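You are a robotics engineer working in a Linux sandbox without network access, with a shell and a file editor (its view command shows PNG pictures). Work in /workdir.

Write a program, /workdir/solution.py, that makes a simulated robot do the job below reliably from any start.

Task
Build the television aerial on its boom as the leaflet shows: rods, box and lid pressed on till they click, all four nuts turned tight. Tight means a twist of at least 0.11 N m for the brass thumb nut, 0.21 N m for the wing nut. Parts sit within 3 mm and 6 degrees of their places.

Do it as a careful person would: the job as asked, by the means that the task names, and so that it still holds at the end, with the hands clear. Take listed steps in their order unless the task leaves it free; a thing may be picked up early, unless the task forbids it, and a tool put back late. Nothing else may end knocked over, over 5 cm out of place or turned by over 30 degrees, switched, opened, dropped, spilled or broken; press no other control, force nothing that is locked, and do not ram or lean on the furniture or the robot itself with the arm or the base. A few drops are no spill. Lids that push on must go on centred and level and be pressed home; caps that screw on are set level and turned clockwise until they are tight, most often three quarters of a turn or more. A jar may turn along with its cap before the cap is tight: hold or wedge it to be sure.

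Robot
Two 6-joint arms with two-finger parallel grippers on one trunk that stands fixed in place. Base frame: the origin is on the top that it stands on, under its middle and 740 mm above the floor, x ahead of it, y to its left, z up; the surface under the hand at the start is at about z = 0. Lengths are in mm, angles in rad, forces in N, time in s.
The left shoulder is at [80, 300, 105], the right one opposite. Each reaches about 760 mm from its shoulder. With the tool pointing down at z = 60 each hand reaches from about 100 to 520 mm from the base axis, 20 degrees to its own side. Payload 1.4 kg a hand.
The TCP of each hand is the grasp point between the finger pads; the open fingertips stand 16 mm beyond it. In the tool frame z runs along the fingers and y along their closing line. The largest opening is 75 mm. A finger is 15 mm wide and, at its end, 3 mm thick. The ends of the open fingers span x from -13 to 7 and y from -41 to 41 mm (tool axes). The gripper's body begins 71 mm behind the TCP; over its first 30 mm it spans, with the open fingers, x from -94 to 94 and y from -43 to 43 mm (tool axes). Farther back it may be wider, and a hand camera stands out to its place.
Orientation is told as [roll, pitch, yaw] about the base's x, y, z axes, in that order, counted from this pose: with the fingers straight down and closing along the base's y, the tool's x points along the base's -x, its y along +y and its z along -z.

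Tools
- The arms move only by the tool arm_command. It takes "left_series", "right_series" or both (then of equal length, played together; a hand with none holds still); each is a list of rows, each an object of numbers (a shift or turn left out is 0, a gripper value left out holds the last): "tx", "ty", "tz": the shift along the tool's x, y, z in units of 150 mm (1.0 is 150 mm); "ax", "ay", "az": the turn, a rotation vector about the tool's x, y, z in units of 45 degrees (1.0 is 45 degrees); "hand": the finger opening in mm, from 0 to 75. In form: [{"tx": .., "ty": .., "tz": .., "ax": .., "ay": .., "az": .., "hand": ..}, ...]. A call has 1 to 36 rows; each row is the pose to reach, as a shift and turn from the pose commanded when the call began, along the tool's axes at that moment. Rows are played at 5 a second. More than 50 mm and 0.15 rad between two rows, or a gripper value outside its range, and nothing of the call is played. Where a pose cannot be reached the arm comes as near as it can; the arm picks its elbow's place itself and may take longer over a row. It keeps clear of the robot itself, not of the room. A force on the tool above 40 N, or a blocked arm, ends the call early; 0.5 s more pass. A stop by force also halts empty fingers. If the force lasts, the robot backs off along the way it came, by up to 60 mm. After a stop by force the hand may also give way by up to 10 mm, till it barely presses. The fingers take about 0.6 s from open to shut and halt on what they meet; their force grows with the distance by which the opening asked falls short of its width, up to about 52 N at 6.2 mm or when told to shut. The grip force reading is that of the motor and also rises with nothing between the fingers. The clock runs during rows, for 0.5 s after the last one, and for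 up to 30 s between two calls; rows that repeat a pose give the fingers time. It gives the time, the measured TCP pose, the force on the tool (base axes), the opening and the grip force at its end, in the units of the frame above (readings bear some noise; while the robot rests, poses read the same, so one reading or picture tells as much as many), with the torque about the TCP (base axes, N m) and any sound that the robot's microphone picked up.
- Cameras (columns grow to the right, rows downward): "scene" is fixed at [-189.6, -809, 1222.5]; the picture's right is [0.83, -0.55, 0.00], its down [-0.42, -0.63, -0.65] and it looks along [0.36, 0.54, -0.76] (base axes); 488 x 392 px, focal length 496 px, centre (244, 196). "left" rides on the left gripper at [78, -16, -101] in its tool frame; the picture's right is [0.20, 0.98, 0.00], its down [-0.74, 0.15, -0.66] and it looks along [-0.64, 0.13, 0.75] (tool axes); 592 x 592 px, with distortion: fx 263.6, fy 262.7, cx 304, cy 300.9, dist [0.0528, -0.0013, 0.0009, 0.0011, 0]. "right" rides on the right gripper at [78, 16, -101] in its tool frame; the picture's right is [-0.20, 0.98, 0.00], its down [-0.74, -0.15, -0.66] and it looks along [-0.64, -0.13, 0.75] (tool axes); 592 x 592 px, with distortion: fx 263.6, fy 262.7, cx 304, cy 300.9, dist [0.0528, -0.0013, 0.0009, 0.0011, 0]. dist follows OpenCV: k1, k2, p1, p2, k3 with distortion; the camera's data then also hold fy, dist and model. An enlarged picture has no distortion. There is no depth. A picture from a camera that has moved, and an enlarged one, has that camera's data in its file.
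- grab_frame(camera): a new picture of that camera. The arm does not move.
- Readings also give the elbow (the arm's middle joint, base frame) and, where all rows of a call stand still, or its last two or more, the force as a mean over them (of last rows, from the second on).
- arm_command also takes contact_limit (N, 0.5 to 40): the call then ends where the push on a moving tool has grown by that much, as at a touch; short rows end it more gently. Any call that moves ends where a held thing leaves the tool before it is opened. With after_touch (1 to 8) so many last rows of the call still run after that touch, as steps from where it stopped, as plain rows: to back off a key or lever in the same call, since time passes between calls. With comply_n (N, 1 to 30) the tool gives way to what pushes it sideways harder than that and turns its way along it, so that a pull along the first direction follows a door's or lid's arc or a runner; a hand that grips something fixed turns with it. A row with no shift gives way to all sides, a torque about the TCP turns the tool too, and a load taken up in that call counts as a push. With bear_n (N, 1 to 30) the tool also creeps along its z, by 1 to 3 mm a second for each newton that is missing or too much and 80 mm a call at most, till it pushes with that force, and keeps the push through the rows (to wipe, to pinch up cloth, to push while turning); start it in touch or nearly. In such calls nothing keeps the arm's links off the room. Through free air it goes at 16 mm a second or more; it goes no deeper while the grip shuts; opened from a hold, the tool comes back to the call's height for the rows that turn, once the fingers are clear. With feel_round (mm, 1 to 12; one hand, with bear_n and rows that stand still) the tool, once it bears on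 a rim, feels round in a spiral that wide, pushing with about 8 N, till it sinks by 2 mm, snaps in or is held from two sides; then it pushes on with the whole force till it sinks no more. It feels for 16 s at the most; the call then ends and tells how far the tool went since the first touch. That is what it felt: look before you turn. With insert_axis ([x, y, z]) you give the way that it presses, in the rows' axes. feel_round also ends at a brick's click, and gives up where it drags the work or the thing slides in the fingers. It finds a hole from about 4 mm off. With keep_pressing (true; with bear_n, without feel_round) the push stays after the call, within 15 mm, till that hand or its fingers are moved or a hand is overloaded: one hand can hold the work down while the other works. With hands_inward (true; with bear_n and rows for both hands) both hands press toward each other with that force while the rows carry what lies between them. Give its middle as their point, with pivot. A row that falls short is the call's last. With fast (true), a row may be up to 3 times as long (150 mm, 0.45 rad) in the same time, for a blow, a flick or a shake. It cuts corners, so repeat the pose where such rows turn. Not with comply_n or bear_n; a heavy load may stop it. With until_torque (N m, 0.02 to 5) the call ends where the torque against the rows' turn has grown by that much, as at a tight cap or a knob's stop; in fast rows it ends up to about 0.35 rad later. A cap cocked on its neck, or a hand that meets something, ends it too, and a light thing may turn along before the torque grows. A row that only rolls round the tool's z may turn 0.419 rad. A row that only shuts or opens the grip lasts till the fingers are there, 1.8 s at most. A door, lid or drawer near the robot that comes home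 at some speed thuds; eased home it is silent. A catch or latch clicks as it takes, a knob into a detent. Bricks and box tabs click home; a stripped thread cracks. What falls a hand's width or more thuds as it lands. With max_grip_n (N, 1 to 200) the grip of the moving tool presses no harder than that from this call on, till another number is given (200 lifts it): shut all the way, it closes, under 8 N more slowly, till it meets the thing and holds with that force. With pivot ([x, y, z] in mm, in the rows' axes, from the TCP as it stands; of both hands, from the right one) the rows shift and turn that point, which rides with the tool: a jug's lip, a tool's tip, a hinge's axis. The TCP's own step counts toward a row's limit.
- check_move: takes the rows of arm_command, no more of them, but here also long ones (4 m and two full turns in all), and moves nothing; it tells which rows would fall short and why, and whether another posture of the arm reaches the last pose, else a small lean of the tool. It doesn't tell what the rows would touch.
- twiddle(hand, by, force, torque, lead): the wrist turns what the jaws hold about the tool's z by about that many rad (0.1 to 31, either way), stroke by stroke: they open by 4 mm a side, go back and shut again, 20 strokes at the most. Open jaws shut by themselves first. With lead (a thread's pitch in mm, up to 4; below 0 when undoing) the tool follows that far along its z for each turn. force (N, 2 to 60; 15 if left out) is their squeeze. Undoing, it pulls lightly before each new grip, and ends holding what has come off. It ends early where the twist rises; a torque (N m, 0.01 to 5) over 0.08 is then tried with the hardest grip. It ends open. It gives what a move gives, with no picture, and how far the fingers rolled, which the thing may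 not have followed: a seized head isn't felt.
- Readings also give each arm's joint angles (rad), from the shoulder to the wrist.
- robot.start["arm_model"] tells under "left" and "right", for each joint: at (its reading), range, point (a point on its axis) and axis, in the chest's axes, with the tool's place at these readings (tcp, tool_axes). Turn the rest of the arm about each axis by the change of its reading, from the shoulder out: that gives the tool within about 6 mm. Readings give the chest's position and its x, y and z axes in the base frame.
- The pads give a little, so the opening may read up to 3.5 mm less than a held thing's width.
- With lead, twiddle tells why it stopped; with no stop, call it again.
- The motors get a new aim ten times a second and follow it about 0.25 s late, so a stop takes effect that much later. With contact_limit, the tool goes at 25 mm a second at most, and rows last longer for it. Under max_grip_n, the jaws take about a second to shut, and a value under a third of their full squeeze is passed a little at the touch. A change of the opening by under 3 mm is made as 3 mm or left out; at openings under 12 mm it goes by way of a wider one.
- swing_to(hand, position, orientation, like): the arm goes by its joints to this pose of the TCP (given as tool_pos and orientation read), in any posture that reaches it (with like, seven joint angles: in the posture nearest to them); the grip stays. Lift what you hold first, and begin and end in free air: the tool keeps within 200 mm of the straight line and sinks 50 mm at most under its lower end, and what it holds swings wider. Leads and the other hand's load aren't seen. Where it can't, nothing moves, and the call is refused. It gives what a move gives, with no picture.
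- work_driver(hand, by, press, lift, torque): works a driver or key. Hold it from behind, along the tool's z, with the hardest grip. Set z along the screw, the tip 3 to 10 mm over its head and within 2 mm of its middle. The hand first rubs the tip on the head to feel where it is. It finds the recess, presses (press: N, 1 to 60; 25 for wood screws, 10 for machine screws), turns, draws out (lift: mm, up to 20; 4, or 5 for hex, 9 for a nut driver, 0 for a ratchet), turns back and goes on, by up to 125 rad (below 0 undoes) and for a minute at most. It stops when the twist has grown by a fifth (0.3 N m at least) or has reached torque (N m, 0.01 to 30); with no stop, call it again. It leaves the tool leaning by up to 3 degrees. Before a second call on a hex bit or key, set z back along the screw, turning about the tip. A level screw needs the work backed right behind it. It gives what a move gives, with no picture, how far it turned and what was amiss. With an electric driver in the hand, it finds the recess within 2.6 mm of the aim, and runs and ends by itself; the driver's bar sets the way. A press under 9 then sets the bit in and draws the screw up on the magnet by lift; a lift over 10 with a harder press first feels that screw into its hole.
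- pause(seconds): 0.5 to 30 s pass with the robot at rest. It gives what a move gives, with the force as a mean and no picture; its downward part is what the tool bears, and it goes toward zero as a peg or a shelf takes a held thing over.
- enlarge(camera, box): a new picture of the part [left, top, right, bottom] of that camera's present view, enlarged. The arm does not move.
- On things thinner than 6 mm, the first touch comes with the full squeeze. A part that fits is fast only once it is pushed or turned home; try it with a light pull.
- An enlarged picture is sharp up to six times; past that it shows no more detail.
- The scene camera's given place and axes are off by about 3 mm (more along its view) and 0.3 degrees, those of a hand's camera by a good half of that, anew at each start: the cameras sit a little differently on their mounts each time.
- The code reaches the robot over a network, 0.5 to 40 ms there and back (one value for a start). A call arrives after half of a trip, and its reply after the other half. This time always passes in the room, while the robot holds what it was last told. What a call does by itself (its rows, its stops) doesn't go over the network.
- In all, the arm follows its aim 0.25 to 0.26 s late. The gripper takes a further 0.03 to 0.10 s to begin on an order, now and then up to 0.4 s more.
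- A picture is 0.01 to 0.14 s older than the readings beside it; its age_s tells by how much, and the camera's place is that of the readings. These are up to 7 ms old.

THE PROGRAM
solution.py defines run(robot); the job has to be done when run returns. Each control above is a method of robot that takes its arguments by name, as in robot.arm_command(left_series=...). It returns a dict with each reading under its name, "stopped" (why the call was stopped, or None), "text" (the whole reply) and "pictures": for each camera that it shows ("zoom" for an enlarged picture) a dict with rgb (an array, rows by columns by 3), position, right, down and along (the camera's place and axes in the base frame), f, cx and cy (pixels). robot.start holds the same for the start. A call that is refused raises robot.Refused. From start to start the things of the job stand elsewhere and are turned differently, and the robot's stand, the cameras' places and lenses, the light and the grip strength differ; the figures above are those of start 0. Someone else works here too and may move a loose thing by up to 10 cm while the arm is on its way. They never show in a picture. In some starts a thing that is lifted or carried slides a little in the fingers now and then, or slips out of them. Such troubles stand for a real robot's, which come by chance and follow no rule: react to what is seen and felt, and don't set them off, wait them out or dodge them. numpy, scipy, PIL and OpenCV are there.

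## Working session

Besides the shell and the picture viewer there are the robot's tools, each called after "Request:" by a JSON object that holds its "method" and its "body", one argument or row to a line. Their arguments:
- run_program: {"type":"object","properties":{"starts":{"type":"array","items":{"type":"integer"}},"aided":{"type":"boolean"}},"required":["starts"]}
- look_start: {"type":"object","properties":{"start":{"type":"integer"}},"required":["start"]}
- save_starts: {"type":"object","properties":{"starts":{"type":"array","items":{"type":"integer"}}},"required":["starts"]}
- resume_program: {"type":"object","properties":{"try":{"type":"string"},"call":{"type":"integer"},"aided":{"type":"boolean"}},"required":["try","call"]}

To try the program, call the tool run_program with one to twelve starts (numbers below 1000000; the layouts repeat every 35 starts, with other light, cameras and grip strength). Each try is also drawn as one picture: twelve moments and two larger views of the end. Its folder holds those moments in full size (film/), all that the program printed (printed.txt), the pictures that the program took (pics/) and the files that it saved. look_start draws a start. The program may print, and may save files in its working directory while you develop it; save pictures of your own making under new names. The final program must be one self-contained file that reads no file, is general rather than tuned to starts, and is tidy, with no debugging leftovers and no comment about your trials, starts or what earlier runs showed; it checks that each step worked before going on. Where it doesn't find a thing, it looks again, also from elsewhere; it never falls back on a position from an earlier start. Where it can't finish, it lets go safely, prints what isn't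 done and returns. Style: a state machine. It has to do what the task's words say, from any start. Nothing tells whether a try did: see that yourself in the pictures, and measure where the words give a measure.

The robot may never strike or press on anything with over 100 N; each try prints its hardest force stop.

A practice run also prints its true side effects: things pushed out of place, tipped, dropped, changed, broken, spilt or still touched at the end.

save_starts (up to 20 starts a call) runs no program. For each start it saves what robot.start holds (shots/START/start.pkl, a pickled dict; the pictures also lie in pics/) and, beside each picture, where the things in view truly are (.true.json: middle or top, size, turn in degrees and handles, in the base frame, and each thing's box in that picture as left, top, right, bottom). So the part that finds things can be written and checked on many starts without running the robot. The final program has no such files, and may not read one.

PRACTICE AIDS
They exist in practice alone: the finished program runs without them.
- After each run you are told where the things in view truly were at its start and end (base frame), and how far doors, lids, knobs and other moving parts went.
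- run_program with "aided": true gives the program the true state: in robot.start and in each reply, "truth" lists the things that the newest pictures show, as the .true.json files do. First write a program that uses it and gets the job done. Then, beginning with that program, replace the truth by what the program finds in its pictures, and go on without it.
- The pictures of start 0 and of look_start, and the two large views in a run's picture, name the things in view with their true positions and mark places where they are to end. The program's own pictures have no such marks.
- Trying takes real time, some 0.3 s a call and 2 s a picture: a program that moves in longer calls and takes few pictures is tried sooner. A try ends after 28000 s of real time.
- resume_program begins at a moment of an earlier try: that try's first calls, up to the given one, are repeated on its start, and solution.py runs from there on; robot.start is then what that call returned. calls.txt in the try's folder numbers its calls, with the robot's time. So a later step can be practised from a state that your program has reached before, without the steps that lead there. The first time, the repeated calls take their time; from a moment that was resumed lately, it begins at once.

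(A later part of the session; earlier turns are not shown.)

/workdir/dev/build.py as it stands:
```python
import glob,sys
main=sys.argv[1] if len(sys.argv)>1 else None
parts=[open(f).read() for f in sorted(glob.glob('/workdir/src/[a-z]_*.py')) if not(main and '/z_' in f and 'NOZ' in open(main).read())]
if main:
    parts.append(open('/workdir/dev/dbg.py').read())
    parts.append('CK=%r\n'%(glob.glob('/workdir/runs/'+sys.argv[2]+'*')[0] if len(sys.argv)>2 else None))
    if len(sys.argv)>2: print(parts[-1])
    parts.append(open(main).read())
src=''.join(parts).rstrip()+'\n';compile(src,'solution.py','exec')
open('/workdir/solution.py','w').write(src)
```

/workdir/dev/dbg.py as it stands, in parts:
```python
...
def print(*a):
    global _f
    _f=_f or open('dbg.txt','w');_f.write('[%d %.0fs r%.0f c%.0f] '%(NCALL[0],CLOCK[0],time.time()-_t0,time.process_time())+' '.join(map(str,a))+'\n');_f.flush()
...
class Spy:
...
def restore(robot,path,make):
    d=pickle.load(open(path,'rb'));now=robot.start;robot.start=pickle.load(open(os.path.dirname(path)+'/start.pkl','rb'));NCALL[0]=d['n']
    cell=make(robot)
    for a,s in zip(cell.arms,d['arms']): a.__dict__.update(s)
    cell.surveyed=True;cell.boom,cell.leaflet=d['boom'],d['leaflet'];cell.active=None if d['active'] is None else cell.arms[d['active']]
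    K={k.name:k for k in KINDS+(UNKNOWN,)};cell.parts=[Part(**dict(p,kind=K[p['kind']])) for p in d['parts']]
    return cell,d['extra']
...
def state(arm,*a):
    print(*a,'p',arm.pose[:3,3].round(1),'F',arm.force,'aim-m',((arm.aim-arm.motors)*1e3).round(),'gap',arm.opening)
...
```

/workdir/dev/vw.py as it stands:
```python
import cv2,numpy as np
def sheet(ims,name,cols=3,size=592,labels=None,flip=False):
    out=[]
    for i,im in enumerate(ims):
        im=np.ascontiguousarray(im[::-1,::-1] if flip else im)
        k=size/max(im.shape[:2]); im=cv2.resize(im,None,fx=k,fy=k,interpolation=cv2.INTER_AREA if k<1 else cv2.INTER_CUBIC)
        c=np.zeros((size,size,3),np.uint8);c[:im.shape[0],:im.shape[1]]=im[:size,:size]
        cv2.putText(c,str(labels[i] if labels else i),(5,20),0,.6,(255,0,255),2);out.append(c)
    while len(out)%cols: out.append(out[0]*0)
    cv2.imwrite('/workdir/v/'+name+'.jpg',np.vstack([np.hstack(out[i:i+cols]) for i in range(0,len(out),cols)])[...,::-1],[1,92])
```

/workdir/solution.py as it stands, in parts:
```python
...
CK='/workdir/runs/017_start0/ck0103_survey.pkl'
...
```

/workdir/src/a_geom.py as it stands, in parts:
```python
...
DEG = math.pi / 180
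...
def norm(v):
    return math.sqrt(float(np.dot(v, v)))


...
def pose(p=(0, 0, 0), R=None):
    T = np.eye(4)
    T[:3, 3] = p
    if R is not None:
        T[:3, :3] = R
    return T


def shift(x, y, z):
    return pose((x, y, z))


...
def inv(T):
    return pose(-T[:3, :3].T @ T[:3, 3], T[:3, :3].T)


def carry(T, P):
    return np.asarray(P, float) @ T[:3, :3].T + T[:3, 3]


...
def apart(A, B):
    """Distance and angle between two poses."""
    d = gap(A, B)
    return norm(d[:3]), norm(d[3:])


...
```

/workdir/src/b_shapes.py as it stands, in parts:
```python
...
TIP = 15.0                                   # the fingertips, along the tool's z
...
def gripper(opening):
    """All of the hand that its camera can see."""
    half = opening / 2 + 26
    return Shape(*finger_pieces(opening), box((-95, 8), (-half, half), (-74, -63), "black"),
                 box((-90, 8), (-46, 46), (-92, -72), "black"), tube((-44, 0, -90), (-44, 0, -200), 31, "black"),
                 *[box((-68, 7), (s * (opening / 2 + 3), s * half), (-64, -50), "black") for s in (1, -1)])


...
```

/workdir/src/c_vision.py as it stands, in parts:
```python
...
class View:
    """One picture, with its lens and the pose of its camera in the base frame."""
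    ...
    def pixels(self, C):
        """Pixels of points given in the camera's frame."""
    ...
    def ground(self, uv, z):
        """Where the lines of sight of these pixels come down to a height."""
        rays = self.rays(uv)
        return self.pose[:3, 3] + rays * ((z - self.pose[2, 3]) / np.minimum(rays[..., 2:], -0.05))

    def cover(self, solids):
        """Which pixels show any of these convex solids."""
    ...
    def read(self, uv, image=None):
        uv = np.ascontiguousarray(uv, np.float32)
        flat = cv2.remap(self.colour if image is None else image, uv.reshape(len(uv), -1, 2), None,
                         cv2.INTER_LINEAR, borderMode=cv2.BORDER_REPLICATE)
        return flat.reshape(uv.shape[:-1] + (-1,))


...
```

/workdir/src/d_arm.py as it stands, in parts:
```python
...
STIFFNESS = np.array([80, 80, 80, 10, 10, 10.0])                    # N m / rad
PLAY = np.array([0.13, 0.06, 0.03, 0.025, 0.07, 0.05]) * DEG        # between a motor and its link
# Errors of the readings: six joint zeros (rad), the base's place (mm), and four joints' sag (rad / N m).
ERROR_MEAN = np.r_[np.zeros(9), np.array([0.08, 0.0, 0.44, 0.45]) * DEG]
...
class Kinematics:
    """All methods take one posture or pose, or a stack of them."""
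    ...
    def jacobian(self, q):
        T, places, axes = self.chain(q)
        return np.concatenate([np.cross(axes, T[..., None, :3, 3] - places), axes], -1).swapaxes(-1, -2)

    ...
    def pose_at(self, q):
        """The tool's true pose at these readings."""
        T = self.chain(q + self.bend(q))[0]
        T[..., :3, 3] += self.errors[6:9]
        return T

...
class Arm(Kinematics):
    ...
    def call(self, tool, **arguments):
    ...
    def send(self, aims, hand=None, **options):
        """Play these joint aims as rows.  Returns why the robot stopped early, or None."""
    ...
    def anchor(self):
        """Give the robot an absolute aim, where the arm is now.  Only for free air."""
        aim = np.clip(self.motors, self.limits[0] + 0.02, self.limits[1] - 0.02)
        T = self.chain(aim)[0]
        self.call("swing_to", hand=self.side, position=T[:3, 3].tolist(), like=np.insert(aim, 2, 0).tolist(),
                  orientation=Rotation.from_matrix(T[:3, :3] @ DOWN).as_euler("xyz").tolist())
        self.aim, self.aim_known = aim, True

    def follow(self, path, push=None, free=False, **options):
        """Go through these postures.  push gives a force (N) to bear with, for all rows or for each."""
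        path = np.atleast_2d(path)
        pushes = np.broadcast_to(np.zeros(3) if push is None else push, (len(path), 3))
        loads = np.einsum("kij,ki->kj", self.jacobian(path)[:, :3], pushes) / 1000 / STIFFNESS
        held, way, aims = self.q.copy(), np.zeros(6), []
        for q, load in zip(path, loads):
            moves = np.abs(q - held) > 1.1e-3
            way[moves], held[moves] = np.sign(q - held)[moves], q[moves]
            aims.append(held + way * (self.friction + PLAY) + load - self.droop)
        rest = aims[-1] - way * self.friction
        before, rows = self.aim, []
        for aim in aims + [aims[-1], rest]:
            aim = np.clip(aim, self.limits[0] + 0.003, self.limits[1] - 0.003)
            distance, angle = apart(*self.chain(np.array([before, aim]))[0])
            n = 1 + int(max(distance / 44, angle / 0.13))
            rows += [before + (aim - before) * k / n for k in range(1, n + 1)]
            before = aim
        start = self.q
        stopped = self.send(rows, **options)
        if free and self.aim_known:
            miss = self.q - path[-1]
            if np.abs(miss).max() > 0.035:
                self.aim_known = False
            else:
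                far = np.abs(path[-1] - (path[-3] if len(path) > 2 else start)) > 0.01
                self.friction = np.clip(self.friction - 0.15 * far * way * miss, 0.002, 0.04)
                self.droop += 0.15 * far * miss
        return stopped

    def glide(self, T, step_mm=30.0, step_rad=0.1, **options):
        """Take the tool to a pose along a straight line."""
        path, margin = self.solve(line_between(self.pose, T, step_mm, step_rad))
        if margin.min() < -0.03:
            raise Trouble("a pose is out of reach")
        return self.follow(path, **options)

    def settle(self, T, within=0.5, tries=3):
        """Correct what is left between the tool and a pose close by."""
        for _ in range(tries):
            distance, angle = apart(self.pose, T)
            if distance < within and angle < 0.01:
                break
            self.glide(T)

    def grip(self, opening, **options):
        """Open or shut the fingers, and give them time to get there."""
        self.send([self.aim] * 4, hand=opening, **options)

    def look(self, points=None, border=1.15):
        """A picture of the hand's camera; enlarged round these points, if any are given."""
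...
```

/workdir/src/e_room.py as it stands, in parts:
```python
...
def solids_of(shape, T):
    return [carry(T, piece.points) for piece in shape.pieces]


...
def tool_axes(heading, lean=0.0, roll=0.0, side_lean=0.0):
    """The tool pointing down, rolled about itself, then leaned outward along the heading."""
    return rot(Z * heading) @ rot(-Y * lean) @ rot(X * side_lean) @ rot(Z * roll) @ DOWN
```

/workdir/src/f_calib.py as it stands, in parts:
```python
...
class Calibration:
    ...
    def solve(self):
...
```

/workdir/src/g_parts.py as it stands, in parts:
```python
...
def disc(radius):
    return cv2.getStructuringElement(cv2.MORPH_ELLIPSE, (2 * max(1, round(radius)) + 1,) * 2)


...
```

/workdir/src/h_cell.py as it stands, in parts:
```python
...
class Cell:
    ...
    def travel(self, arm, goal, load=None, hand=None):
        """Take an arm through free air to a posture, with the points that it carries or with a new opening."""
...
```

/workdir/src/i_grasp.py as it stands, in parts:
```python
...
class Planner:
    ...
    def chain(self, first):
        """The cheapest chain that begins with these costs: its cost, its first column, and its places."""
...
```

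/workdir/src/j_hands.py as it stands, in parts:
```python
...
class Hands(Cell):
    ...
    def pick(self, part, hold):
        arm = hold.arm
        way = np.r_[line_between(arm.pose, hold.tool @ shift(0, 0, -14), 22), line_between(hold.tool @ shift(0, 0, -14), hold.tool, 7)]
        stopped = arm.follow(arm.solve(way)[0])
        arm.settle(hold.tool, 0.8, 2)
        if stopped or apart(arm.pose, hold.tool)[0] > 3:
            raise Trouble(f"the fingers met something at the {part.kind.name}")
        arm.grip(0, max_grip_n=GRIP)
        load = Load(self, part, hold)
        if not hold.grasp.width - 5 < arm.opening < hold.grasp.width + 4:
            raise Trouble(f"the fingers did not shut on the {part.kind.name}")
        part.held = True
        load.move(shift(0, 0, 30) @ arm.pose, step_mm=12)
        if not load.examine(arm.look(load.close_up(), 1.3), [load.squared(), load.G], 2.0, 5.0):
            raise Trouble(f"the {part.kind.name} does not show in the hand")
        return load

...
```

View /workdir/v/a.jpg

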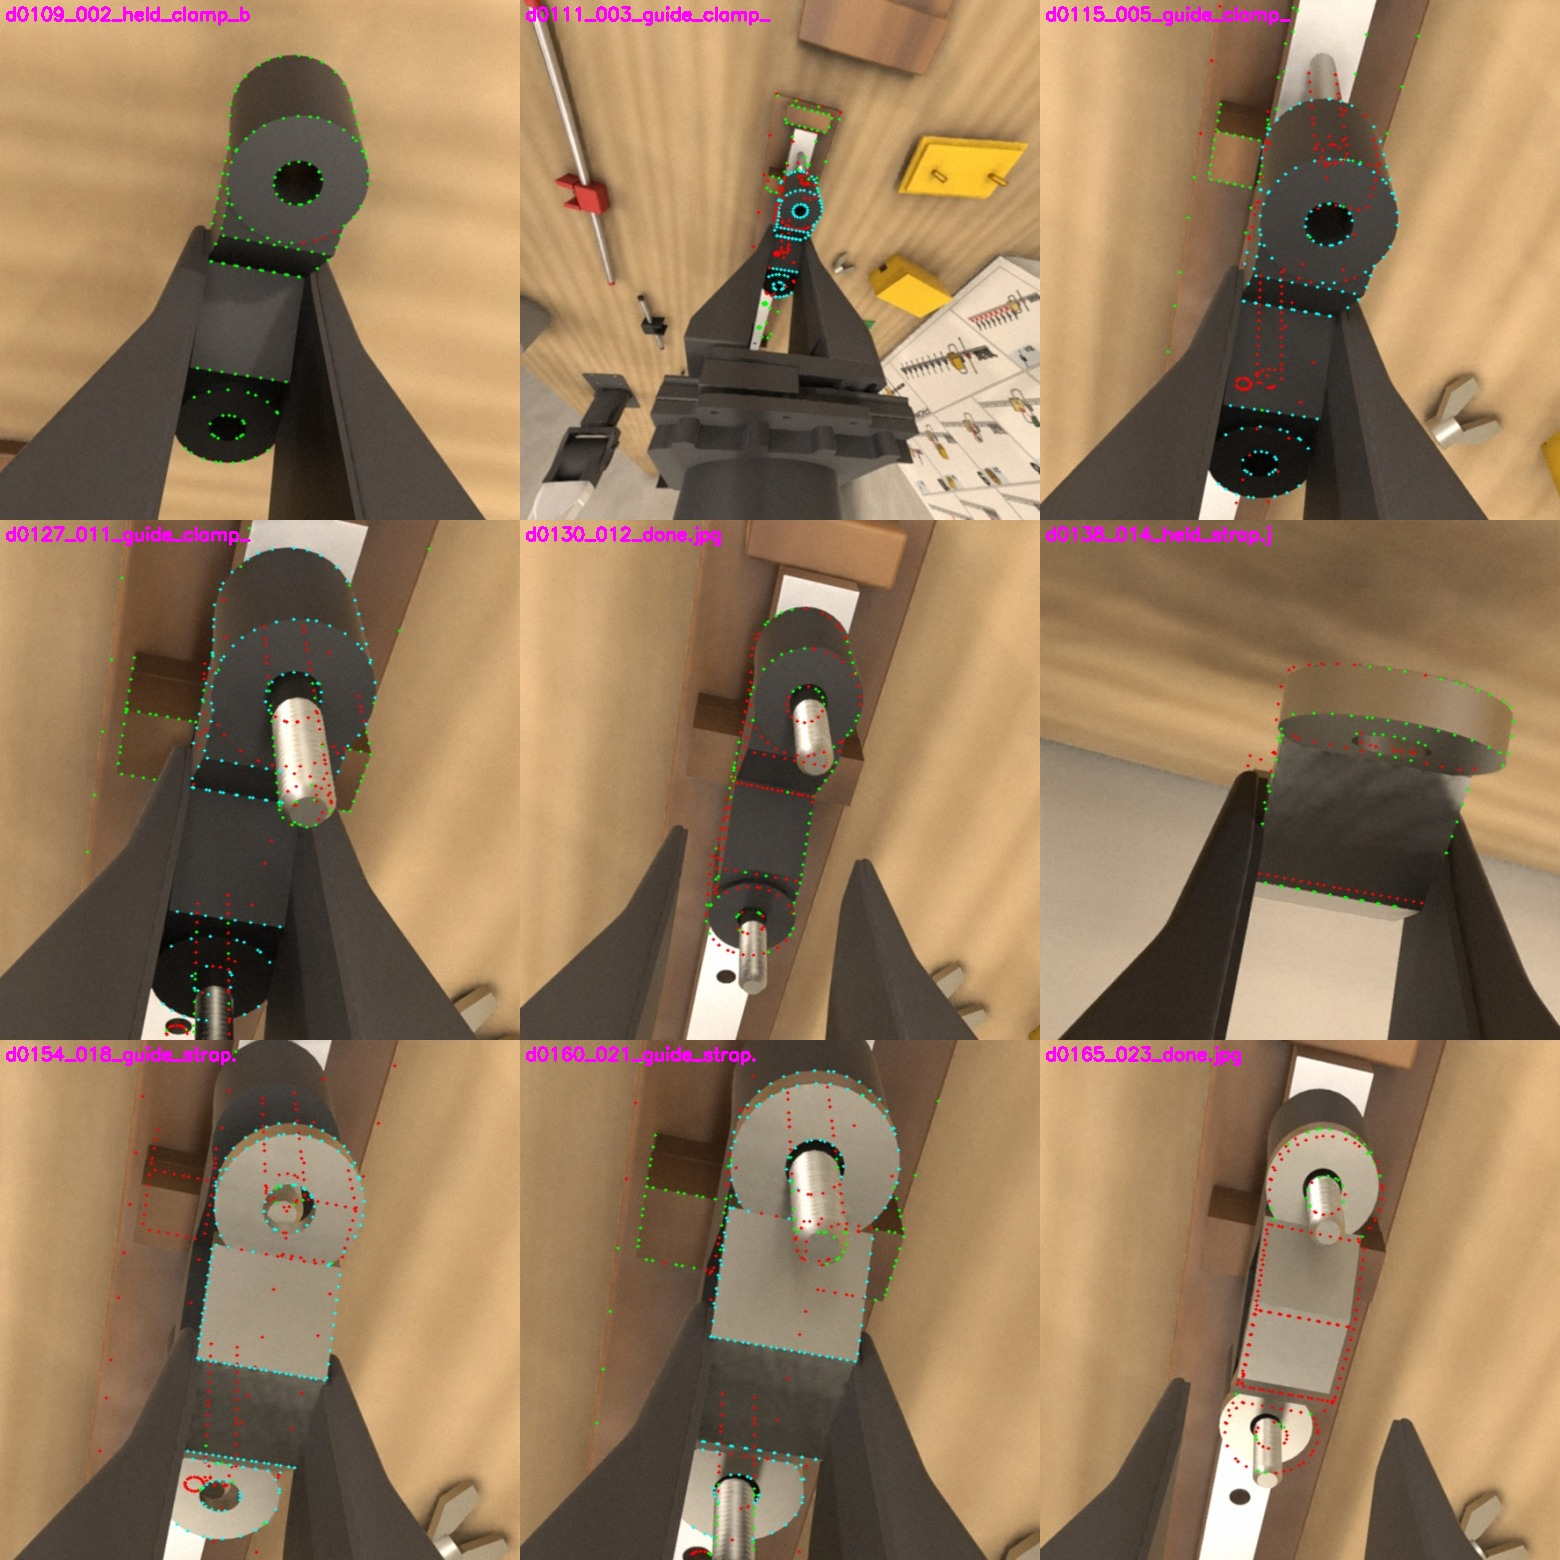

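```bash
cd /workdir && cat > dev/m4.py <<'E'
# NOZ
def run(robot):
    robot=Spy(robot);cell,_=restore(robot,CK,Hands);arm=cell.active;log=[]
    arm.grip(75);arm.glide(shift(-30,0,25)@arm.pose)
    def rec(j,tag):
        v=arm.look();log.append(dict(j=j,tag=tag,aim=arm.aim.copy(),motors=arm.motors.copy(),rgb=v.rgb,pos=arm.reply['left_tool_pos'],ori=arm.reply['left_orientation'],F=arm.force,t=arm.reply['clock']))
    for j in range(6):
        home=arm.aim.copy();e=np.eye(6)[j]*1e-3;st=2 if j==0 else 4
        for d in [6*st,1*st,1*st]+[-st]*9+[st]*9+[-8*st,8*st,-8*st]:
            arm.send([arm.aim+d*e]);rec(j,d)
        arm.call('pause',seconds=5);rec(j,0)
        arm.send([home])
    pickle.dump(dict(log=log,errors=arm.errors,mount=arm.mount),open('log.pkl','wb'))
E
python dev/build.py dev/m4.py 019_start0/ck0165
```

```text
CK='/workdir/runs/019_start0/ck0165_strap.pkl'
```

Request:
{"method": "resume_program", "body": {
  "try": "019_start0",
  "call": 165,
  "aided": true
}}

```text
start 0: the program ran to its end; ended at 479 s after 308 calls; force stops 0; side effects: none; picture: runs/020_start0/film.png
truly, at the start (base frame, mm): folded dipole middle [476.0, 504.0, 11.0], turned -149.0 degrees; matching board middle [478.0, 52.0, 7.0], turned -87.0 degrees; mast clamp block middle [227.0, 440.0, 11.0], turned 176.0 degrees; mast clamp strap middle [687.0, 407.0, 8.0], turned 54.0 degrees; short aerial rod middle [195.0, -409.0, 8.0], turned 138.0 degrees; short aerial rod middle [196.0, -222.0, 8.0], turned -12.0 degrees; short aerial rod middle [444.0, -271.0, 8.0], turned 22.0 degrees; short aerial rod middle [582.0, -336.0, 8.0], turned 149.0 degrees; short aerial rod middle [331.0, -394.0, 8.0], turned 36.0 degrees; short aerial rod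 middle [587.0, -437.0, 8.0], turned -104.0 degrees; short aerial rod middle [184.0, 0.0, 8.0], turned -176.0 degrees; short aerial rod middle [416.0, -127.0, 8.0], turned -11.0 degrees; long reflector rod middle [160.0, 204.0, 8.0], turned -6.0 degrees; junction box base middle [457.0, 291.0, 19.0], turned -83.0 degrees; brass thumb nut middle [484.0, -77.0, 9.0], turned 167.0 degrees; junction box lid middle [494.0, 162.0, 18.0], turned 69.0 degrees
truly, at the end (base frame, mm): folded dipole middle [476.0, 504.0, 11.0], turned -149.0 degrees; matching board middle [478.0, 52.0, 7.0], turned -87.0 degrees; mast clamp block middle [329.0, 257.0, 42.0], turned 90.0 degrees; mast clamp strap middle [329.0, 258.0, 61.0], turned -90.0 degrees; short aerial rod middle [196.0, -222.0, 8.0], turned -12.0 degrees; short aerial rod middle [444.0, -271.0, 8.0], turned 22.0 degrees; short aerial rod middle [582.0, -336.0, 8.0], turned 149.0 degrees; short aerial rod middle [331.0, -394.0, 8.0], turned 36.0 degrees; short aerial rod middle [587.0, -437.0, 8.0], turned -104.0 degrees; short aerial rod middle [184.0, 0.0, 8.0], turned -176.0 degrees; short aerial rod middle [416.0, -127.0, 8.0], turned -11.0 degrees; long reflector rod middle [160.0, 204.0, 8.0], turned -6.0 degrees; junction box base middle [457.0, 291.0, 19.0], turned -83.0 degrees; brass thumb nut middle [258.0, -124.0, 9.0], turned -39.0 degrees; junction box lid middle [494.0, 162.0, 18.0], turned 69.0 degrees; wing nut middle [412.0, 167.0, 5.0], turned 132.0 degrees
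```

```bash
cd /workdir && cat dev/env.py | head -50 && ls runs/020_start0 | head
```

```text
import sys,pickle,glob,time,json,os
sys.path.insert(0,'/workdir/dev')
for _f in sorted(glob.glob('/workdir/src/[a-y]_*.py')): exec(compile(open(_f).read(),_f,'exec'))
from vw import sheet
np.set_printoptions(precision=2,suppress=True,linewidth=160)
def draw(view,items,blockers=(),k=1,count=500,crop=None):
    im=cv2.resize(view.rgb,None,fx=k,fy=k,interpolation=cv2.INTER_CUBIC) if k!=1 else view.rgb.copy()
    cols=[(0,255,0),(255,0,255),(0,255,255),(255,0,0),(0,0,255)]
    for j,(shape,T) in enumerate(items):
        line=outline(shape,T,view,blockers,count)
        if len(line.points)==0: continue
        for u in (trace(line,T,view)[0]+.5)*k-.5: cv2.circle(im,(int(u[0]*16),int(u[1]*16)),14,cols[j%5],-1,cv2.LINE_AA,4)
    return im
def rectify(view,T,xs,ys,z,res):
    x,y=np.meshgrid(np.arange(*xs,res),np.arange(*ys,res))
    uv=view.project(carry(T,np.stack([x,y,x*0+z],-1)))
    return cv2.remap(view.rgb,uv.astype(np.float32),None,cv2.INTER_CUBIC)
def unpack(d):
    v=View.__new__(View);v.__dict__.update(d)
    w=View(dict(rgb=d['rgb'],f=1,cx=0,cy=0,right=X,down=Y,along=Z,position=Z));v.colour=w.colour;return v
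def lastrun(k=-1): return sorted(glob.glob('/workdir/runs/*'))[k]
def survey(r):
    l=pickle.load(open(f'/workdir/runs/{r}/log.pkl','rb'));l['v']=[unpack(v[4]) for v in l['views']];return l
SURVEYS=['014_start1','015_start5','016_start0','016_start3','016_start8','016_start14']
NAMES={'short aerial rod':ROD,'long reflector rod':REFLECTOR,'mast clamp block':BLOCK,'mast clamp strap':STRAP,'wing nut':WING_NUT,'brass thumb nut':THUMB_NUT,'junction box base':BASE,'folded dipole':DIPOLE,'matching board':BOARD,'junction box lid':LID}
def drawfit(view,shape,T,blockers=(),size=390,count=250,pad=8):
    line=outline(shape,T,view,blockers,count);uv,n,sc=trace(line,T,view);w=np.hypot(.3*sc,.7);off,cl=edge_offsets(view,uv,n,w)
    lo,hi=uv.min(0)-pad,uv.max(0)+pad;c=(lo+hi)/2;k=size/(hi-lo).max()
    M=np.array([[k,0,size/2-k*c[0]],[0,k,size/2-k*c[1]]]);im=cv2.warpAffine(view.rgb,M,(size,size),flags=cv2.INTER_CUBIC)
    for u,g in zip(uv*k+M[:,2],cl*(np.abs(off)<1.2*w)): cv2.circle(im,(int(u[0]*16),int(u[1]*16)),18,(0,255,0) if g>.5 else (255,0,0),-1,cv2.LINE_AA,4)
    return im
def gather(kind,S=None,runs=None,border=90,thr=.45):
    obs=[];S=S or kind.shape
    for r in runs or SURVEYS:
        l=survey(r)
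        for t in l['truth'].values():
            if NAMES.get(t['name']) is not kind: continue
            c=np.array(t['centre'])+[l['boom'][0,3]-330,0,0]
            for (side,q,P,m,_),v in zip(l['views'],l['v']):
                if not v.inside(v.project(c[None]),border).all() or gripper(75).hides(carry(inv(P),c[None]),carry(inv(P),v.pose[:3,3]),15)[0]: continue
                rest=kind.rests[1] if t['tilt']>45 else kind.rests[0];best=None
                for y in (0,90,180,-90):
                    T=shift(c[0],c[1],0)@turn(Z,(t['yaw']+y)*DEG)@rest
                    for T0 in slide(S,[T],v,12):
                        T0=kind.dropped(T0,v,0)
                        f=fit(S,T0,[v],trust((8,8,1.2),(.5,.5,10)),(),np.geomspace(2.5,.3,6),count=200)
                        if best is None or f.score>best.score: best=f;E=T0
                if best and best.score>thr: obs.append(dict(views=[v],T=best.pose,E=E,prior=trust((8,8,1.2),(.5,.5,10)),score=best.score))
    return obs
calls.txt
film
film.png
log.pkl
pics
printed.txt
solution.py
```

```bash
cd /workdir && export OMP_NUM_THREADS=1 OPENBLAS_NUM_THREADS=1 && cat > dev/t34.py <<'E'
exec(open('/workdir/dev/env.py').read())
import matplotlib;matplotlib.use('Agg');import matplotlib.pyplot as plt
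E
python -c "import matplotlib" ; cat > dev/t34.py <<'E'
exec(open('/workdir/dev/env.py').read())
L=pickle.load(open('/workdir/runs/020_start0/log.pkl','rb'));st=pickle.load(open('/workdir/runs/019_start0/start.pkl','rb'))
K=Kinematics(st['arm_model']['left'],st['chest position']);K.errors=L['errors'];log=L['log']
lens=View(st['pictures']['left'])
g0=cv2.cvtColor(log[0]['rgb'],cv2.COLOR_RGB2GRAY);q0=log[0]['motors']
lens.pose=K.pose_at(q0)@L['mount']
mask=1-cv2.dilate(lens.cover(solids_of(gripper(75),K.pose_at(q0))),disc(25));mask[380:]=0
p0=cv2.goodFeaturesToTrack(g0,300,.003,8,mask=mask);P=lens.ground(p0[:,0],3)
res=[]
for r in log:
    p1,ok,_=cv2.calcOpticalFlowPyrLK(g0,cv2.cvtColor(r['rgb'],cv2.COLOR_RGB2GRAY),p0,None,winSize=(21,21),maxLevel=4)
    q=r['motors'].copy();j=r['j']
    def pr(q): return lens.pixels(carry(inv(K.pose_at(q)@L['mount']),P))
    for _ in range(4):
        e=(p1[:,0]-pr(q));J=(pr(q+np.eye(6)[j]*1e-4)-pr(q))/1e-4
        w=ok[:,0]/(1+(np.linalg.norm(e,axis=1)/max(.3,np.median(np.linalg.norm(e,axis=1))))**2)**2
        q[j]+=np.sum(w[:,None]*J*e)/np.sum(w[:,None]*J*J)
    res.append((j,r['tag'],r['aim'][j],r['motors'][j],q[j],np.median(np.linalg.norm(p1[:,0]-pr(q),axis=1)),r['motors']))
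for j in range(6):
    a=np.array([x[:6] for x in res if x[0]==j]);b=a[0]
    np.set_printoptions(precision=1,linewidth=250)
    print('joint',j);print(' aim  ',(a[:,2]-b[3])*1e3);print(' motor',(a[:,3]-b[3])*1e3);print(' true ',(a[:,4]-b[4])*1e3);print(' resid px',a[:,5].mean().round(2),'other motors ptp',np.ptp([x[6] for x in res if x[0]==j],axis=0)*1e3)
E
python dev/t34.py
```

```text
joint 0
 aim   [ 4.3  6.3  8.3  6.3  4.3  2.3  0.3 -1.7 -3.7 -5.7 -7.7 -9.7 -7.7 -5.7 -3.7 -1.7  0.3  2.3  4.3  6.3  8.3 -7.7  8.3 -7.7 -7.7]
 motor [ 0.  0.  3.  2.  0.  0.  0. -2. -2. -2. -5. -7. -9. -9. -7. -7. -5. -4. -4. -4.  3. -4.  2. -4. -5.]
 true  [ 0.   0.1  3.6  3.6  3.3  4.   4.   3.8  3.7  4.1  0.5 -2.1 -2.3 -2.2 -2.3 -2.3 -2.6 -2.5 -2.4 -2.3  4.8  3.8  2.3  2.1  1.5]
 resid px 0.7 other motors ptp [12.  2.  3.  4.  2.  2.]
joint 1
 aim   [ 10.7  14.7  18.7  14.7  10.7   6.7   2.7  -1.3  -5.3  -9.3 -13.3 -17.3 -13.3  -9.3  -5.3  -1.3   2.7   6.7  10.7  14.7  18.7 -13.3  18.7 -13.3 -13.3]
 motor [ 0.  6.  7.  7.  7.  7.  7.  7.  0.  0. -8. -8. -8. -8. -7. -7. -5. -5. -3.  7.  7. -7.  2. -1. -3.]
 true  [  0.    2.    3.1   1.9   3.5   5.8   1.4   2.2  -0.9  -0.9  -9.3  -7.6  -9.7  -9.8 -11.4  -8.6 -10.2 -10.   -9.1   1.3   4.8  -7.4  -1.5  -2.8  -3.3]
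 resid px 2.88 other motors ptp [ 5. 15.  3.  6.  2.  3.]
joint 2
 aim   [ -1.3   2.7   6.7   2.7  -1.3  -5.3  -9.3 -13.3 -17.3 -21.3 -25.3 -29.3 -25.3 -21.3 -17.3 -13.3  -9.3  -5.3  -1.3   2.7   6.7 -25.3   6.7 -25.3 -25.3]
 motor [  0.  -2.   3.   3.   3.   3.   0.   1.  -2. -11. -13. -14. -14. -14. -14. -14. -14. -14.  -6.   0.  -2. -13.   1.  -9. -13.]
 true  [  0.    0.9   3.7   2.8   5.    3.    1.    1.7  -0.9 -12.3 -12.  -16.3 -13.4 -13.9 -16.5 -15.2 -13.7 -12.7  -7.    1.1  -0.3 -13.2   0.8  -9.  -10.8]
 resid px 2.61 other motors ptp [ 3.  2. 17.  2.  2.  4.]
joint 3
 aim   [ 11.  15.  19.  15.  11.   7.   3.  -1.  -5.  -9. -13. -17. -13.  -9.  -5.  -1.   3.   7.  11.  15.  19. -13.  19. -13. -13.]
 motor [  0.   2.   9.   7.   7.   7.  -2.   0.   0.  -7. -10. -10. -10.  -9. -10.  -7.  -9.  -3.  -3.   4.   4. -12.   7.  -5.  -5.]
 true  [  0.    1.6   6.8   6.9   6.1   5.9   1.2   1.3   0.8  -4.8  -8.8  -7.6  -9.4  -8.1  -9.9  -7.2  -9.   -2.8  -4.9   0.6   2.9 -10.7   8.7  -3.3  -2.3]
 resid px 2.06 other motors ptp [ 5.  2.  6. 21.  4.  4.]
joint 4
 aim   [  9.3  13.3  17.3  13.3   9.3   5.3   1.3  -2.7  -6.7 -10.7 -14.7 -18.7 -14.7 -10.7  -6.7  -2.7   1.3   5.3   9.3  13.3  17.3 -14.7  17.3 -14.7 -14.7]
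 motor [  0.   3.   7.   7.   7.   5.   5.   5.   0.   0.  -2. -11.  -9.  -9.  -9.  -7.  -7.  -2.  -2.   5.   5.  -2.  10.  -6.  -6.]
 true  [ 0.   6.   8.4 11.   9.8  7.7  7.6  9.5  4.5  3.9  3.2 -4.5 -4.6 -6.2 -6.5 -6.2 -6.3 -2.7 -2.6  4.1  4.5  2.5 11.3 -0.2 -0.9]
 resid px 1.25 other motors ptp [ 5.  0.  3.  5. 21.  7.]
joint 5
 aim   [  8.1  12.1  16.1  12.1   8.1   4.1   0.1  -3.9  -7.9 -11.9 -15.9 -19.9 -15.9 -11.9  -7.9  -3.9   0.1   4.1   8.1  12.1  16.1 -15.9  16.1 -15.9 -15.9]
 motor [  0.   0.   9.   9.   7.   7.   2.   2.  -1.  -5.  -8. -12. -12. -12. -12. -10. -10.  -8.   2.   2.  11. -14.   6. -10. -14.]
 true  [  0.   -0.4   8.7   9.1   7.8  11.2   6.2   6.3   2.6  -0.9  -4.3  -7.5  -7.5  -9.7  -9.9  -8.1  -7.8  -8.    2.1   2.5  11.4 -12.    6.1  -7.9 -11.1]
 resid px 1.07 other motors ptp [ 2.  0.  1.  0.  1. 25.]Traceback (most recent call last):
  File "<string>", line 1, in <module>
    import matplotlib
ModuleNotFoundError: No module named 'matplotlib'
```

```bash
cd /workdir && export OMP_NUM_THREADS=1 OPENBLAS_NUM_THREADS=1 && cat > dev/t35.py <<'E'
exec(open('/workdir/dev/env.py').read())
L=pickle.load(open('/workdir/runs/020_start0/log.pkl','rb'));st=pickle.load(open('/workdir/runs/019_start0/start.pkl','rb'))
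K=Kinematics(st['arm_model']['left'],st['chest position']);K.errors=L['errors'];log=L['log']
d=np.array([K.chain(r['motors'])[0][:3,3]-r['pos'] for r in log]);print('fk-pos',d.mean(0),d.std(0))
lens=View(st['pictures']['left'])
g0=cv2.cvtColor(log[0]['rgb'],cv2.COLOR_RGB2GRAY);q0=log[0]['motors']
lens.pose=K.pose_at(q0)@L['mount']
mask=1-cv2.dilate(lens.cover(solids_of(gripper(75),K.pose_at(q0))),disc(25));mask[480:]=0
p0=cv2.goodFeaturesToTrack(g0,400,.002,8,mask=mask);P=lens.ground(p0[:,0],3)
def pr(q,P): return lens.pixels(carry(inv(K.pose_at(q)@L['mount']),P))
F=[cv2.calcOpticalFlowPyrLK(g0,cv2.cvtColor(r['rgb'],cv2.COLOR_RGB2GRAY),p0,None,winSize=(21,21),maxLevel=4)[0][:,0] for r in log]
Q=np.array([r['motors'] for r in log]);eye=lens.pose[:3,3];W=np.ones(len(P))
for it in range(6):
    E=[]
    for k,r in enumerate(log):
        q=Q[k]
        for _ in range(2):
            e=F[k]-pr(q,P);J=np.stack([(pr(q+np.eye(6)[j]*1e-4,P)-pr(q,P))/1e-4 for j in range(6)],-1);n=np.linalg.norm(e,axis=1)
            w=W/(1+(n/max(.2,np.median(n)))**2)**2
            q+=np.linalg.solve(np.einsum('n,nij,nik->jk',w,J,J)/.2**2+np.eye(6)/.003**2,np.einsum('n,nij,ni->j',w,J,e)/.2**2+(r['motors']-q)/.003**2)
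        E.append(F[k]-pr(q,P))
    E=np.array(E);D=np.array([(pr(q,eye+(P-eye)*1.01)-pr(q,P))/.01 for q in Q]);s=np.clip((E*D).sum((0,2))/((D*D).sum((0,2))+20),-.2,.2);P=eye+(P-eye)*(1+s[:,None])
    rms=np.sqrt((E**2).sum(2).mean(0));W=1/(1+(rms/.2)**2);print('rms',np.median(rms).round(2),(rms<.25).sum())
M=np.array([r['motors'] for r in log]);A=np.array([r['aim'] for r in log]);J_=np.array([r['j'] for r in log])
np.set_printoptions(precision=0,linewidth=250)
f=lambda a:' '.join('%5.1f'%x for x in a*1e3)
for j in range(6):
    s=J_==j;b=M[s][0,j];print('joint',j);print(' aim  ',f(A[s,j]-b));print(' motor',f(M[s,j]-b));print(' true ',f(Q[s,j]-b));print('  others true sd',f(Q[s].std(0)),' read sd',f(M[s].std(0)))
E
python dev/t35.py
```

```text
fk-pos [ 0.16  0.01 -0.13] [0.21 0.21 0.21]
rms 2.19 23
rms 2.14 47
rms 2.13 49
rms 2.13 48
rms 2.13 49
rms 2.13 49
joint 0
 aim     4.3   6.3   8.3   6.3   4.3   2.3   0.3  -1.7  -3.7  -5.7  -7.7  -9.7  -7.7  -5.7  -3.7  -1.7   0.3   2.3   4.3   6.3   8.3  -7.7   8.3  -7.7  -7.7
 motor   0.0   0.0   3.0   2.0   0.0   0.0   0.0  -2.0  -2.0  -2.0  -5.0  -7.0  -9.0  -9.0  -7.0  -7.0  -5.0  -4.0  -4.0  -4.0   3.0  -4.0   2.0  -4.0  -5.0
 true   -0.0   0.4   3.9   3.6   3.7   3.7   3.6   3.6   3.0   3.6   0.1  -2.4  -2.5  -2.9  -2.4  -2.7  -2.5  -2.7  -2.4  -2.7   4.1   1.8   1.6   1.4   0.1
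  others true sd   2.7   0.2   0.9   0.5   0.3   1.1  read sd   3.5   1.0   0.9   1.2   0.4   1.0
joint 1
 aim    10.7  14.7  18.7  14.7  10.7   6.7   2.7  -1.3  -5.3  -9.3 -13.3 -17.3 -13.3  -9.3  -5.3  -1.3   2.7   6.7  10.7  14.7  18.7 -13.3  18.7 -13.3 -13.3
 motor   0.0   6.0   7.0   7.0   7.0   7.0   7.0   7.0   0.0   0.0  -8.0  -8.0  -8.0  -8.0  -7.0  -7.0  -5.0  -5.0  -3.0   7.0   7.0  -7.0   2.0  -1.0  -3.0
 true    1.8   7.4   8.8   8.7   8.8   8.8   8.8   8.7   1.7   1.6  -6.3  -6.4  -6.5  -6.6  -6.4  -6.4  -4.2  -4.1  -3.2   8.1   8.2  -4.3   3.3  -0.1  -0.8
  others true sd   0.6   6.2   0.4   0.8   0.4   0.7  read sd   1.1   6.0   0.8   1.8   0.9   0.7
joint 2
 aim    -1.3   2.7   6.7   2.7  -1.3  -5.3  -9.3 -13.3 -17.3 -21.3 -25.3 -29.3 -25.3 -21.3 -17.3 -13.3  -9.3  -5.3  -1.3   2.7   6.7 -25.3   6.7 -25.3 -25.3
 motor   0.0  -2.0   3.0   3.0   3.0   3.0   0.0   1.0  -2.0 -11.0 -13.0 -14.0 -14.0 -14.0 -14.0 -14.0 -14.0 -14.0  -6.0   0.0  -2.0 -13.0   1.0  -9.0 -13.0
 true   -1.0  -0.3   5.2   4.6   4.6   4.3   2.1   1.6  -1.2 -10.9 -12.9 -15.0 -14.8 -15.1 -15.0 -14.7 -14.7 -14.1  -5.2  -0.2  -0.4 -12.3   1.8  -8.3 -11.9
  others true sd   0.8   0.7   7.7   0.4   0.4   1.2  read sd   1.0   1.0   6.9   1.0   1.0   1.0
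joint 3
 aim    11.0  15.0  19.0  15.0  11.0   7.0   3.0  -1.0  -5.0  -9.0 -13.0 -17.0 -13.0  -9.0  -5.0  -1.0   3.0   7.0  11.0  15.0  19.0 -13.0  19.0 -13.0 -13.0
 motor   0.0   2.0   9.0   7.0   7.0   7.0  -2.0   0.0   0.0  -7.0 -10.0 -10.0 -10.0  -9.0 -10.0  -7.0  -9.0  -3.0  -3.0   4.0   4.0 -12.0   7.0  -5.0  -5.0
 true   -3.1  -1.1   4.5   4.2   4.4   4.2  -1.7  -1.7  -1.6  -6.8 -10.2 -11.3 -11.6 -11.5 -11.5 -10.4 -10.6  -5.9  -6.1  -0.2  -0.1 -12.1   5.3  -5.8  -5.8
  others true sd   0.3   0.3   1.3   5.8   0.2   0.6  read sd   1.3   0.5   1.5   6.5   0.9   0.9
joint 4
 aim     9.3  13.3  17.3  13.3   9.3   5.3   1.3  -2.7  -6.7 -10.7 -14.7 -18.7 -14.7 -10.7  -6.7  -2.7   1.3   5.3   9.3  13.3  17.3 -14.7  17.3 -14.7 -14.7
 motor   0.0   3.0   7.0   7.0   7.0   5.0   5.0   5.0   0.0   0.0  -2.0 -11.0  -9.0  -9.0  -9.0  -7.0  -7.0  -2.0  -2.0   5.0   5.0  -2.0  10.0  -6.0  -6.0
 true   -2.9   1.0   2.2   4.8   4.6   4.5   4.4   4.5   0.8   0.9  -0.2  -9.3  -9.2  -9.5  -9.2  -8.9  -8.8  -4.2  -4.1   2.4   2.4  -0.0   7.0  -4.0  -4.2
  others true sd   0.5   0.2   0.6   2.1   5.3   1.6  read sd   1.5   0.0   0.8   1.8   6.1   1.7
joint 5
 aim     8.1  12.1  16.1  12.1   8.1   4.1   0.1  -3.9  -7.9 -11.9 -15.9 -19.9 -15.9 -11.9  -7.9  -3.9   0.1   4.1   8.1  12.1  16.1 -15.9  16.1 -15.9 -15.9
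 motor   0.0   0.0   9.0   9.0   7.0   7.0   2.0   2.0  -1.0  -5.0  -8.0 -12.0 -12.0 -12.0 -12.0 -10.0 -10.0  -8.0   2.0   2.0  11.0 -14.0   6.0 -10.0 -14.0
 true   -2.5  -2.1   6.6   7.2   5.8   5.7   0.7   1.1  -2.8  -6.7  -9.6 -13.1 -12.8 -13.3 -13.3 -11.3 -11.5 -11.3  -1.1  -0.6   8.4 -14.7   3.3 -10.9 -14.7
  others true sd   0.3   0.1   0.4   0.2   0.4   7.8  read sd   0.9   0.0   0.4   0.0   0.5   8.1
```

```bash
cd /workdir && export OMP_NUM_THREADS=1 OPENBLAS_NUM_THREADS=1 && cat > dev/t36.py <<'E'
exec(open('/workdir/dev/env.py').read())
L=pickle.load(open('/workdir/runs/020_start0/log.pkl','rb'));st=pickle.load(open('/workdir/runs/019_start0/start.pkl','rb'))
K=Kinematics(st['arm_model']['left'],st['chest position']);K.errors=L['errors'];log=L['log']
A=np.array([r['aim']-r['motors'] for r in log]);F=np.array([r['F'] for r in log]);J=K.jacobian(log[0]['motors']);J[:3]/=1000
B=np.linalg.lstsq(np.c_[A,np.ones(len(A))],F,rcond=None)[0];print('resid',(F-np.c_[A,np.ones(len(A))]@B).std(0))
Ji=np.linalg.inv(J.T)[:3]
for j in range(6): print(j,B[j],Ji[:,j],(B[j]@Ji[:,j])/(Ji[:,j]@Ji[:,j]))
print(B[6]);print([k for k in st]);print(st['truth'][0] if 'truth' in st else '')
E
python dev/t36.py; python - <<'E'
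import json
for t in json.load(open('/workdir/shots/0/pics/000_scene.true.json')) if 0 else []: print(t)
E
ls shots/0 shots/0/pics; python -c "
import json,glob
f=glob.glob('/workdir/shots/0/pics/*left*.true.json')[0];d=json.load(open(f))
for t in (d if isinstance(d,list) else d.get('things',d)): print(str(t)[:400])" | head -8
```

```text
resid [1.02 0.62 0.73]
0 [-35.02  41.31  -6.09] [-1.24 -3.63 -0.  ] -7.220925793742341
1 [-53.34   3.65  43.98] [ 3.59 -1.2   0.06] -13.461934502435257
2 [ 93.36 -26.52 114.78] [-3.49  1.17 -4.03] -27.53158112836933
3 [77.75 -2.02 10.83] [-0.07  0.13  3.96] 2.3593904344446512
4 [ -4.92   5.72 -23.4 ] [ 0.08  0.22 -0.  ] 16.464512926102195
5 [ 26.12  -6.62 -16.43] [-1.24 -3.63 -0.  ] -0.5739959945690546
[ 0.27 -0.22  0.24]
['stopped', 'text', 'clock', 'left_tool_pos', 'left_orientation', 'left_contact_force', 'left_torque', 'left_finger_gap', 'left_gripper_force', 'left_joint angles', 'left_elbow', 'right_tool_pos', 'right_orientation', 'right_contact_force', 'right_torque', 'right_finger_gap', 'right_gripper_force', 'right_joint angles', 'right_elbow', 'chest position', 'chest axes', 'truth', 'pictures', 'arm_model']
{'name': 'folded dipole', 'centre': [476.0, 504.0, 11.0], 'size': [49.0, 208.0, 28.0], 'yaw': -149.0, 'tilt': 14, 'foot_top_z': [-9.0, 31.0]}
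shots/0:
pics
start.pkl

shots/0/pics:
000_left.json
000_left.png
000_left.true.json
000_right.json
000_right.png
000_right.true.json
000_scene.json
000_scene.png
000_scene.true.json
{'name': 'folded dipole', 'centre': [476.0, 504.0, 11.0], 'size': [49.0, 208.0, 28.0], 'yaw': -149.0, 'tilt': 14, 'foot_top_z': [-9.0, 31.0], 'box': [401, 269, 588, 335]}
{'name': 'matching board', 'centre': [478.0, 52.0, 7.0], 'size': [22.0, 58.0, 13.0], 'yaw': -87.0, 'tilt': 0, 'foot_top_z': [0.0, 13.0], 'box': [-2, 188, 41, 252]}
{'name': 'mast clamp block', 'centre': [227.0, 440.0, 11.0], 'size': [72.0, 20.0, 22.0], 'yaw': 176.0, 'tilt': 0, 'foot_top_z': [0.0, 22.0], 'box': [616, -19, 627, -2]}
{'name': 'mast clamp strap', 'centre': [687.0, 407.0, 8.0], 'size': [72.0, 20.0, 16.0], 'yaw': 54.0, 'tilt': 0, 'foot_top_z': [0.0, 16.0], 'box': [316, 374, 348, 396]}
{'name': 'short aerial rod', 'centre': [195.0, -409.0, 8.0], 'size': [16.0, 128.0, 27.0], 'yaw': 138.0, 'tilt': 90, 'foot_top_z': [0.0, 16.0]}
{'name': 'short aerial rod', 'centre': [196.0, -222.0, 8.0], 'size': [16.0, 128.0, 27.0], 'yaw': -12.0, 'tilt': 90, 'foot_top_z': [0.0, 16.0]}
{'name': 'short aerial rod', 'centre': [444.0, -271.0, 8.0], 'size': [16.0, 128.0, 27.0], 'yaw': 22.0, 'tilt': 90, 'foot_top_z': [0.0, 16.0]}
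{'name': 'short aerial rod', 'centre': [582.0, -336.0, 8.0], 'size': [16.0, 128.0, 27.0], 'yaw': 149.0, 'tilt': 90, 'foot_top_z': [0.0, 16.0]}
```

```bash
cd /workdir && python - <<'E'
import re
s=open('src/d_arm.py').read()
old=s[s.index("    def settle(self, T, within"):s.index("    def grip(self, opening")]
new='''    def inch(self, steps):
        """Turn single joints by a little.  They stick and then jump, so each is led more and more until it has gone."""
        way = np.sign(steps) * (np.abs(steps) > JUMP / 2)
        goal = self.q + steps
        for lead in (0.5, 0.7, 0.9, 1.1, 1.3, 1.6, 2.0, None):
            going = (way * (goal - self.q) > JUMP / 2) & (lead is not None)
            aim = np.where(going, goal + way * (PLAY + (lead or 0) * self.friction), self.motors) - self.droop
            stopped = way.any() and self.send([np.where(way != 0, aim, self.aim)])
            if stopped or not going.any():
                return stopped

    def settle(self, T, within=1.0):
        """Correct what is left between the tool and a pose close by."""
        if apart(self.pose, T)[0] > within:
            self.inch(self.solve(T)[0] - self.q)

'''
s=s.replace(old,new)
s=s.replace("PLAY = np.array([0.13, 0.06, 0.03, 0.025, 0.07, 0.05]) * DEG        # between a motor and its link\n",
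"PLAY = np.array([2.6, 0.5, 0.3, 1.0, 1.6, 0.7]) * 1e-3              # rad, between a motor and its link\nJUMP = 5e-3                                                         # rad, of a joint that breaks loose\n")
s=s.replace("moves = np.abs(q - held) > 1.1e-3","moves = np.abs(q - held) > 2e-3")
open('src/d_arm.py','w').write(s)
s=open('src/j_hands.py').read()
s=s.replace("arm.settle(hold.tool, 0.8, 2)","arm.settle(hold.tool)")
open('src/j_hands.py','w').write(s)
E
cat > dev/m5.py <<'E'
# NOZ
def run(robot):
    robot=Spy(robot);cell,_=restore(robot,CK,Hands);arm=cell.active;log=[]
    def rec(tag):
        r=arm.reply;log.append(dict(tag=tag,aim=arm.aim.copy(),motors=arm.motors.copy(),F=arm.force,M=r['left_torque'],pose=arm.pose,rgb=arm.look().rgb));state(arm,tag,r['left_torque'])
    for spot,roll in (((250,450),math.pi/2),((430,420),0.)):
        T=pose((*spot,TIP+10),tool_axes(math.atan2(spot[1]-300,spot[0]-60),0,roll))
        cell.travel(arm,arm.solve(shift(0,0,30)@T)[0],hand=0);arm.glide(T);rec('above')
        for k in range(6):
            arm.glide(shift(0,0,-2*k-6)@T,step_mm=3);rec('down%d'%k)
        q=arm.q.copy()
        for f in (3,6,10,15,20,25,30,36,0):
            st=arm.follow([q],push=-Z*f) if 0 else arm.send([q+arm.jacobian(q)[:3].T@(-Z*f)/1000/STIFFNESS-arm.droop]*3);rec('push%d'%f)
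            if st: break
        arm.glide(T)
        if not arm.aim_known: arm.anchor()
    r=arm.send([arm.aim]*20,bear_n=10);rec('bear');print(arm.reply['text'])
    arm.glide(T);rec('after')
    pickle.dump(dict(log=log,errors=arm.errors,mount=arm.mount),open('log.pkl','wb'))
E
python dev/build.py dev/m5.py 019_start0/ck0165
```

```text
CK='/workdir/runs/019_start0/ck0165_strap.pkl'
```

Request:
{"method": "resume_program", "body": {
  "try": "019_start0",
  "call": 165,
  "aided": true
}}

```text
start 0: the program crashed; ended at 358 s after 33 calls; force stops 0; side effects: none; picture: runs/021_start0/film.png
truly, at the start (base frame, mm): folded dipole middle [476.0, 504.0, 11.0], turned -149.0 degrees; matching board middle [478.0, 52.0, 7.0], turned -87.0 degrees; mast clamp block middle [227.0, 440.0, 11.0], turned 176.0 degrees; mast clamp strap middle [687.0, 407.0, 8.0], turned 54.0 degrees; short aerial rod middle [195.0, -409.0, 8.0], turned 138.0 degrees; short aerial rod middle [196.0, -222.0, 8.0], turned -12.0 degrees; short aerial rod middle [444.0, -271.0, 8.0], turned 22.0 degrees; short aerial rod middle [582.0, -336.0, 8.0], turned 149.0 degrees; short aerial rod middle [331.0, -394.0, 8.0], turned 36.0 degrees; short aerial rod middle [587.0, -437.0, 8.0], turned -104.0 degrees; short aerial rod middle [184.0, 0.0, 8.0], turned -176.0 degrees; short aerial rod middle [416.0, -127.0, 8.0], turned -11.0 degrees; long reflector rod middle [160.0, 204.0, 8.0], turned -6.0 degrees; junction box base middle [457.0, 291.0, 19.0], turned -83.0 degrees; brass thumb nut middle [484.0, -77.0, 9.0], turned 167.0 degrees; junction box lid middle [494.0, 162.0, 18.0], turned 69.0 degrees
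truly, at the end (base frame, mm): folded dipole middle [476.0, 504.0, 11.0], turned -149.0 degrees; matching board middle [478.0, 52.0, 7.0], turned -87.0 degrees; mast clamp block middle [329.0, 257.0, 42.0], turned 90.0 degrees; mast clamp strap middle [329.0, 258.0, 61.0], turned -90.0 degrees; short aerial rod middle [444.0, -271.0, 8.0], turned 22.0 degrees; short aerial rod middle [582.0, -336.0, 8.0], turned 149.0 degrees; short aerial rod middle [331.0, -394.0, 8.0], turned 36.0 degrees; short aerial rod middle [587.0, -437.0, 8.0], turned -104.0 degrees; short aerial rod middle [184.0, 0.0, 8.0], turned -176.0 degrees; short aerial rod middle [416.0, -127.0, 8.0], turned -11.0 degrees; long reflector rod middle [160.0, 204.0, 8.0], turned -6.0 degrees; junction box base middle [457.0, 291.0, 19.0], turned -83.0 degrees; brass thumb nut middle [258.0, -124.0, 9.0], turned -39.0 degrees; junction box lid middle [494.0, 162.0, 18.0], turned 69.0 degrees; wing nut middle [412.0, 167.0, 5.0], turned 132.0 degrees; wing nut middle [487.0, -127.0, 5.0], turned -158.0 degrees
Traceback (most recent call last):
  File "solution.py", line 771, in call
    reply = getattr(self.robot, tool)(**arguments)
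  File "solution.py", line 2061, in g
    r=f(**k);CLOCK[0]=r.get('clock',CLOCK[0])
Refused: row 1 steps farther than a row can; nothing moved

The above exception was the direct cause of the following exception:

Traceback (most recent call last):
  File "solution.py", line 2139, in run
    st=arm.follow([q],push=-Z*f) if 0 else arm.send([q+arm.jacobian(q)[:3].T@(-Z*f)/1000/STIFFNESS-arm.droop]*3);rec('push%d'%f)
                                           ~~~~~~~~^^^^^^^^^^^^^^^^^^^^^^^^^^^^^^^^^^^^^^^^^^^^^^^^^^^^^^^^^^^^^
  File "solution.py", line 788, in send
    stopped = self.call("arm_command", **{self.side + "_series": rows}, **options)["stopped"]
              ~~~~~~~~~^^^^^^^^^^^^^^^^^^^^^^^^^^^^^^^^^^^^^^^^^^^^^^^^^^^^^^^^^^^
  File "solution.py", line 773, in call
    raise Trouble(f"{tool} was refused: {refusal}") from refusal
<run_path>.Trouble: arm_command was refused: row 1 steps farther than a row can; nothing moved
```

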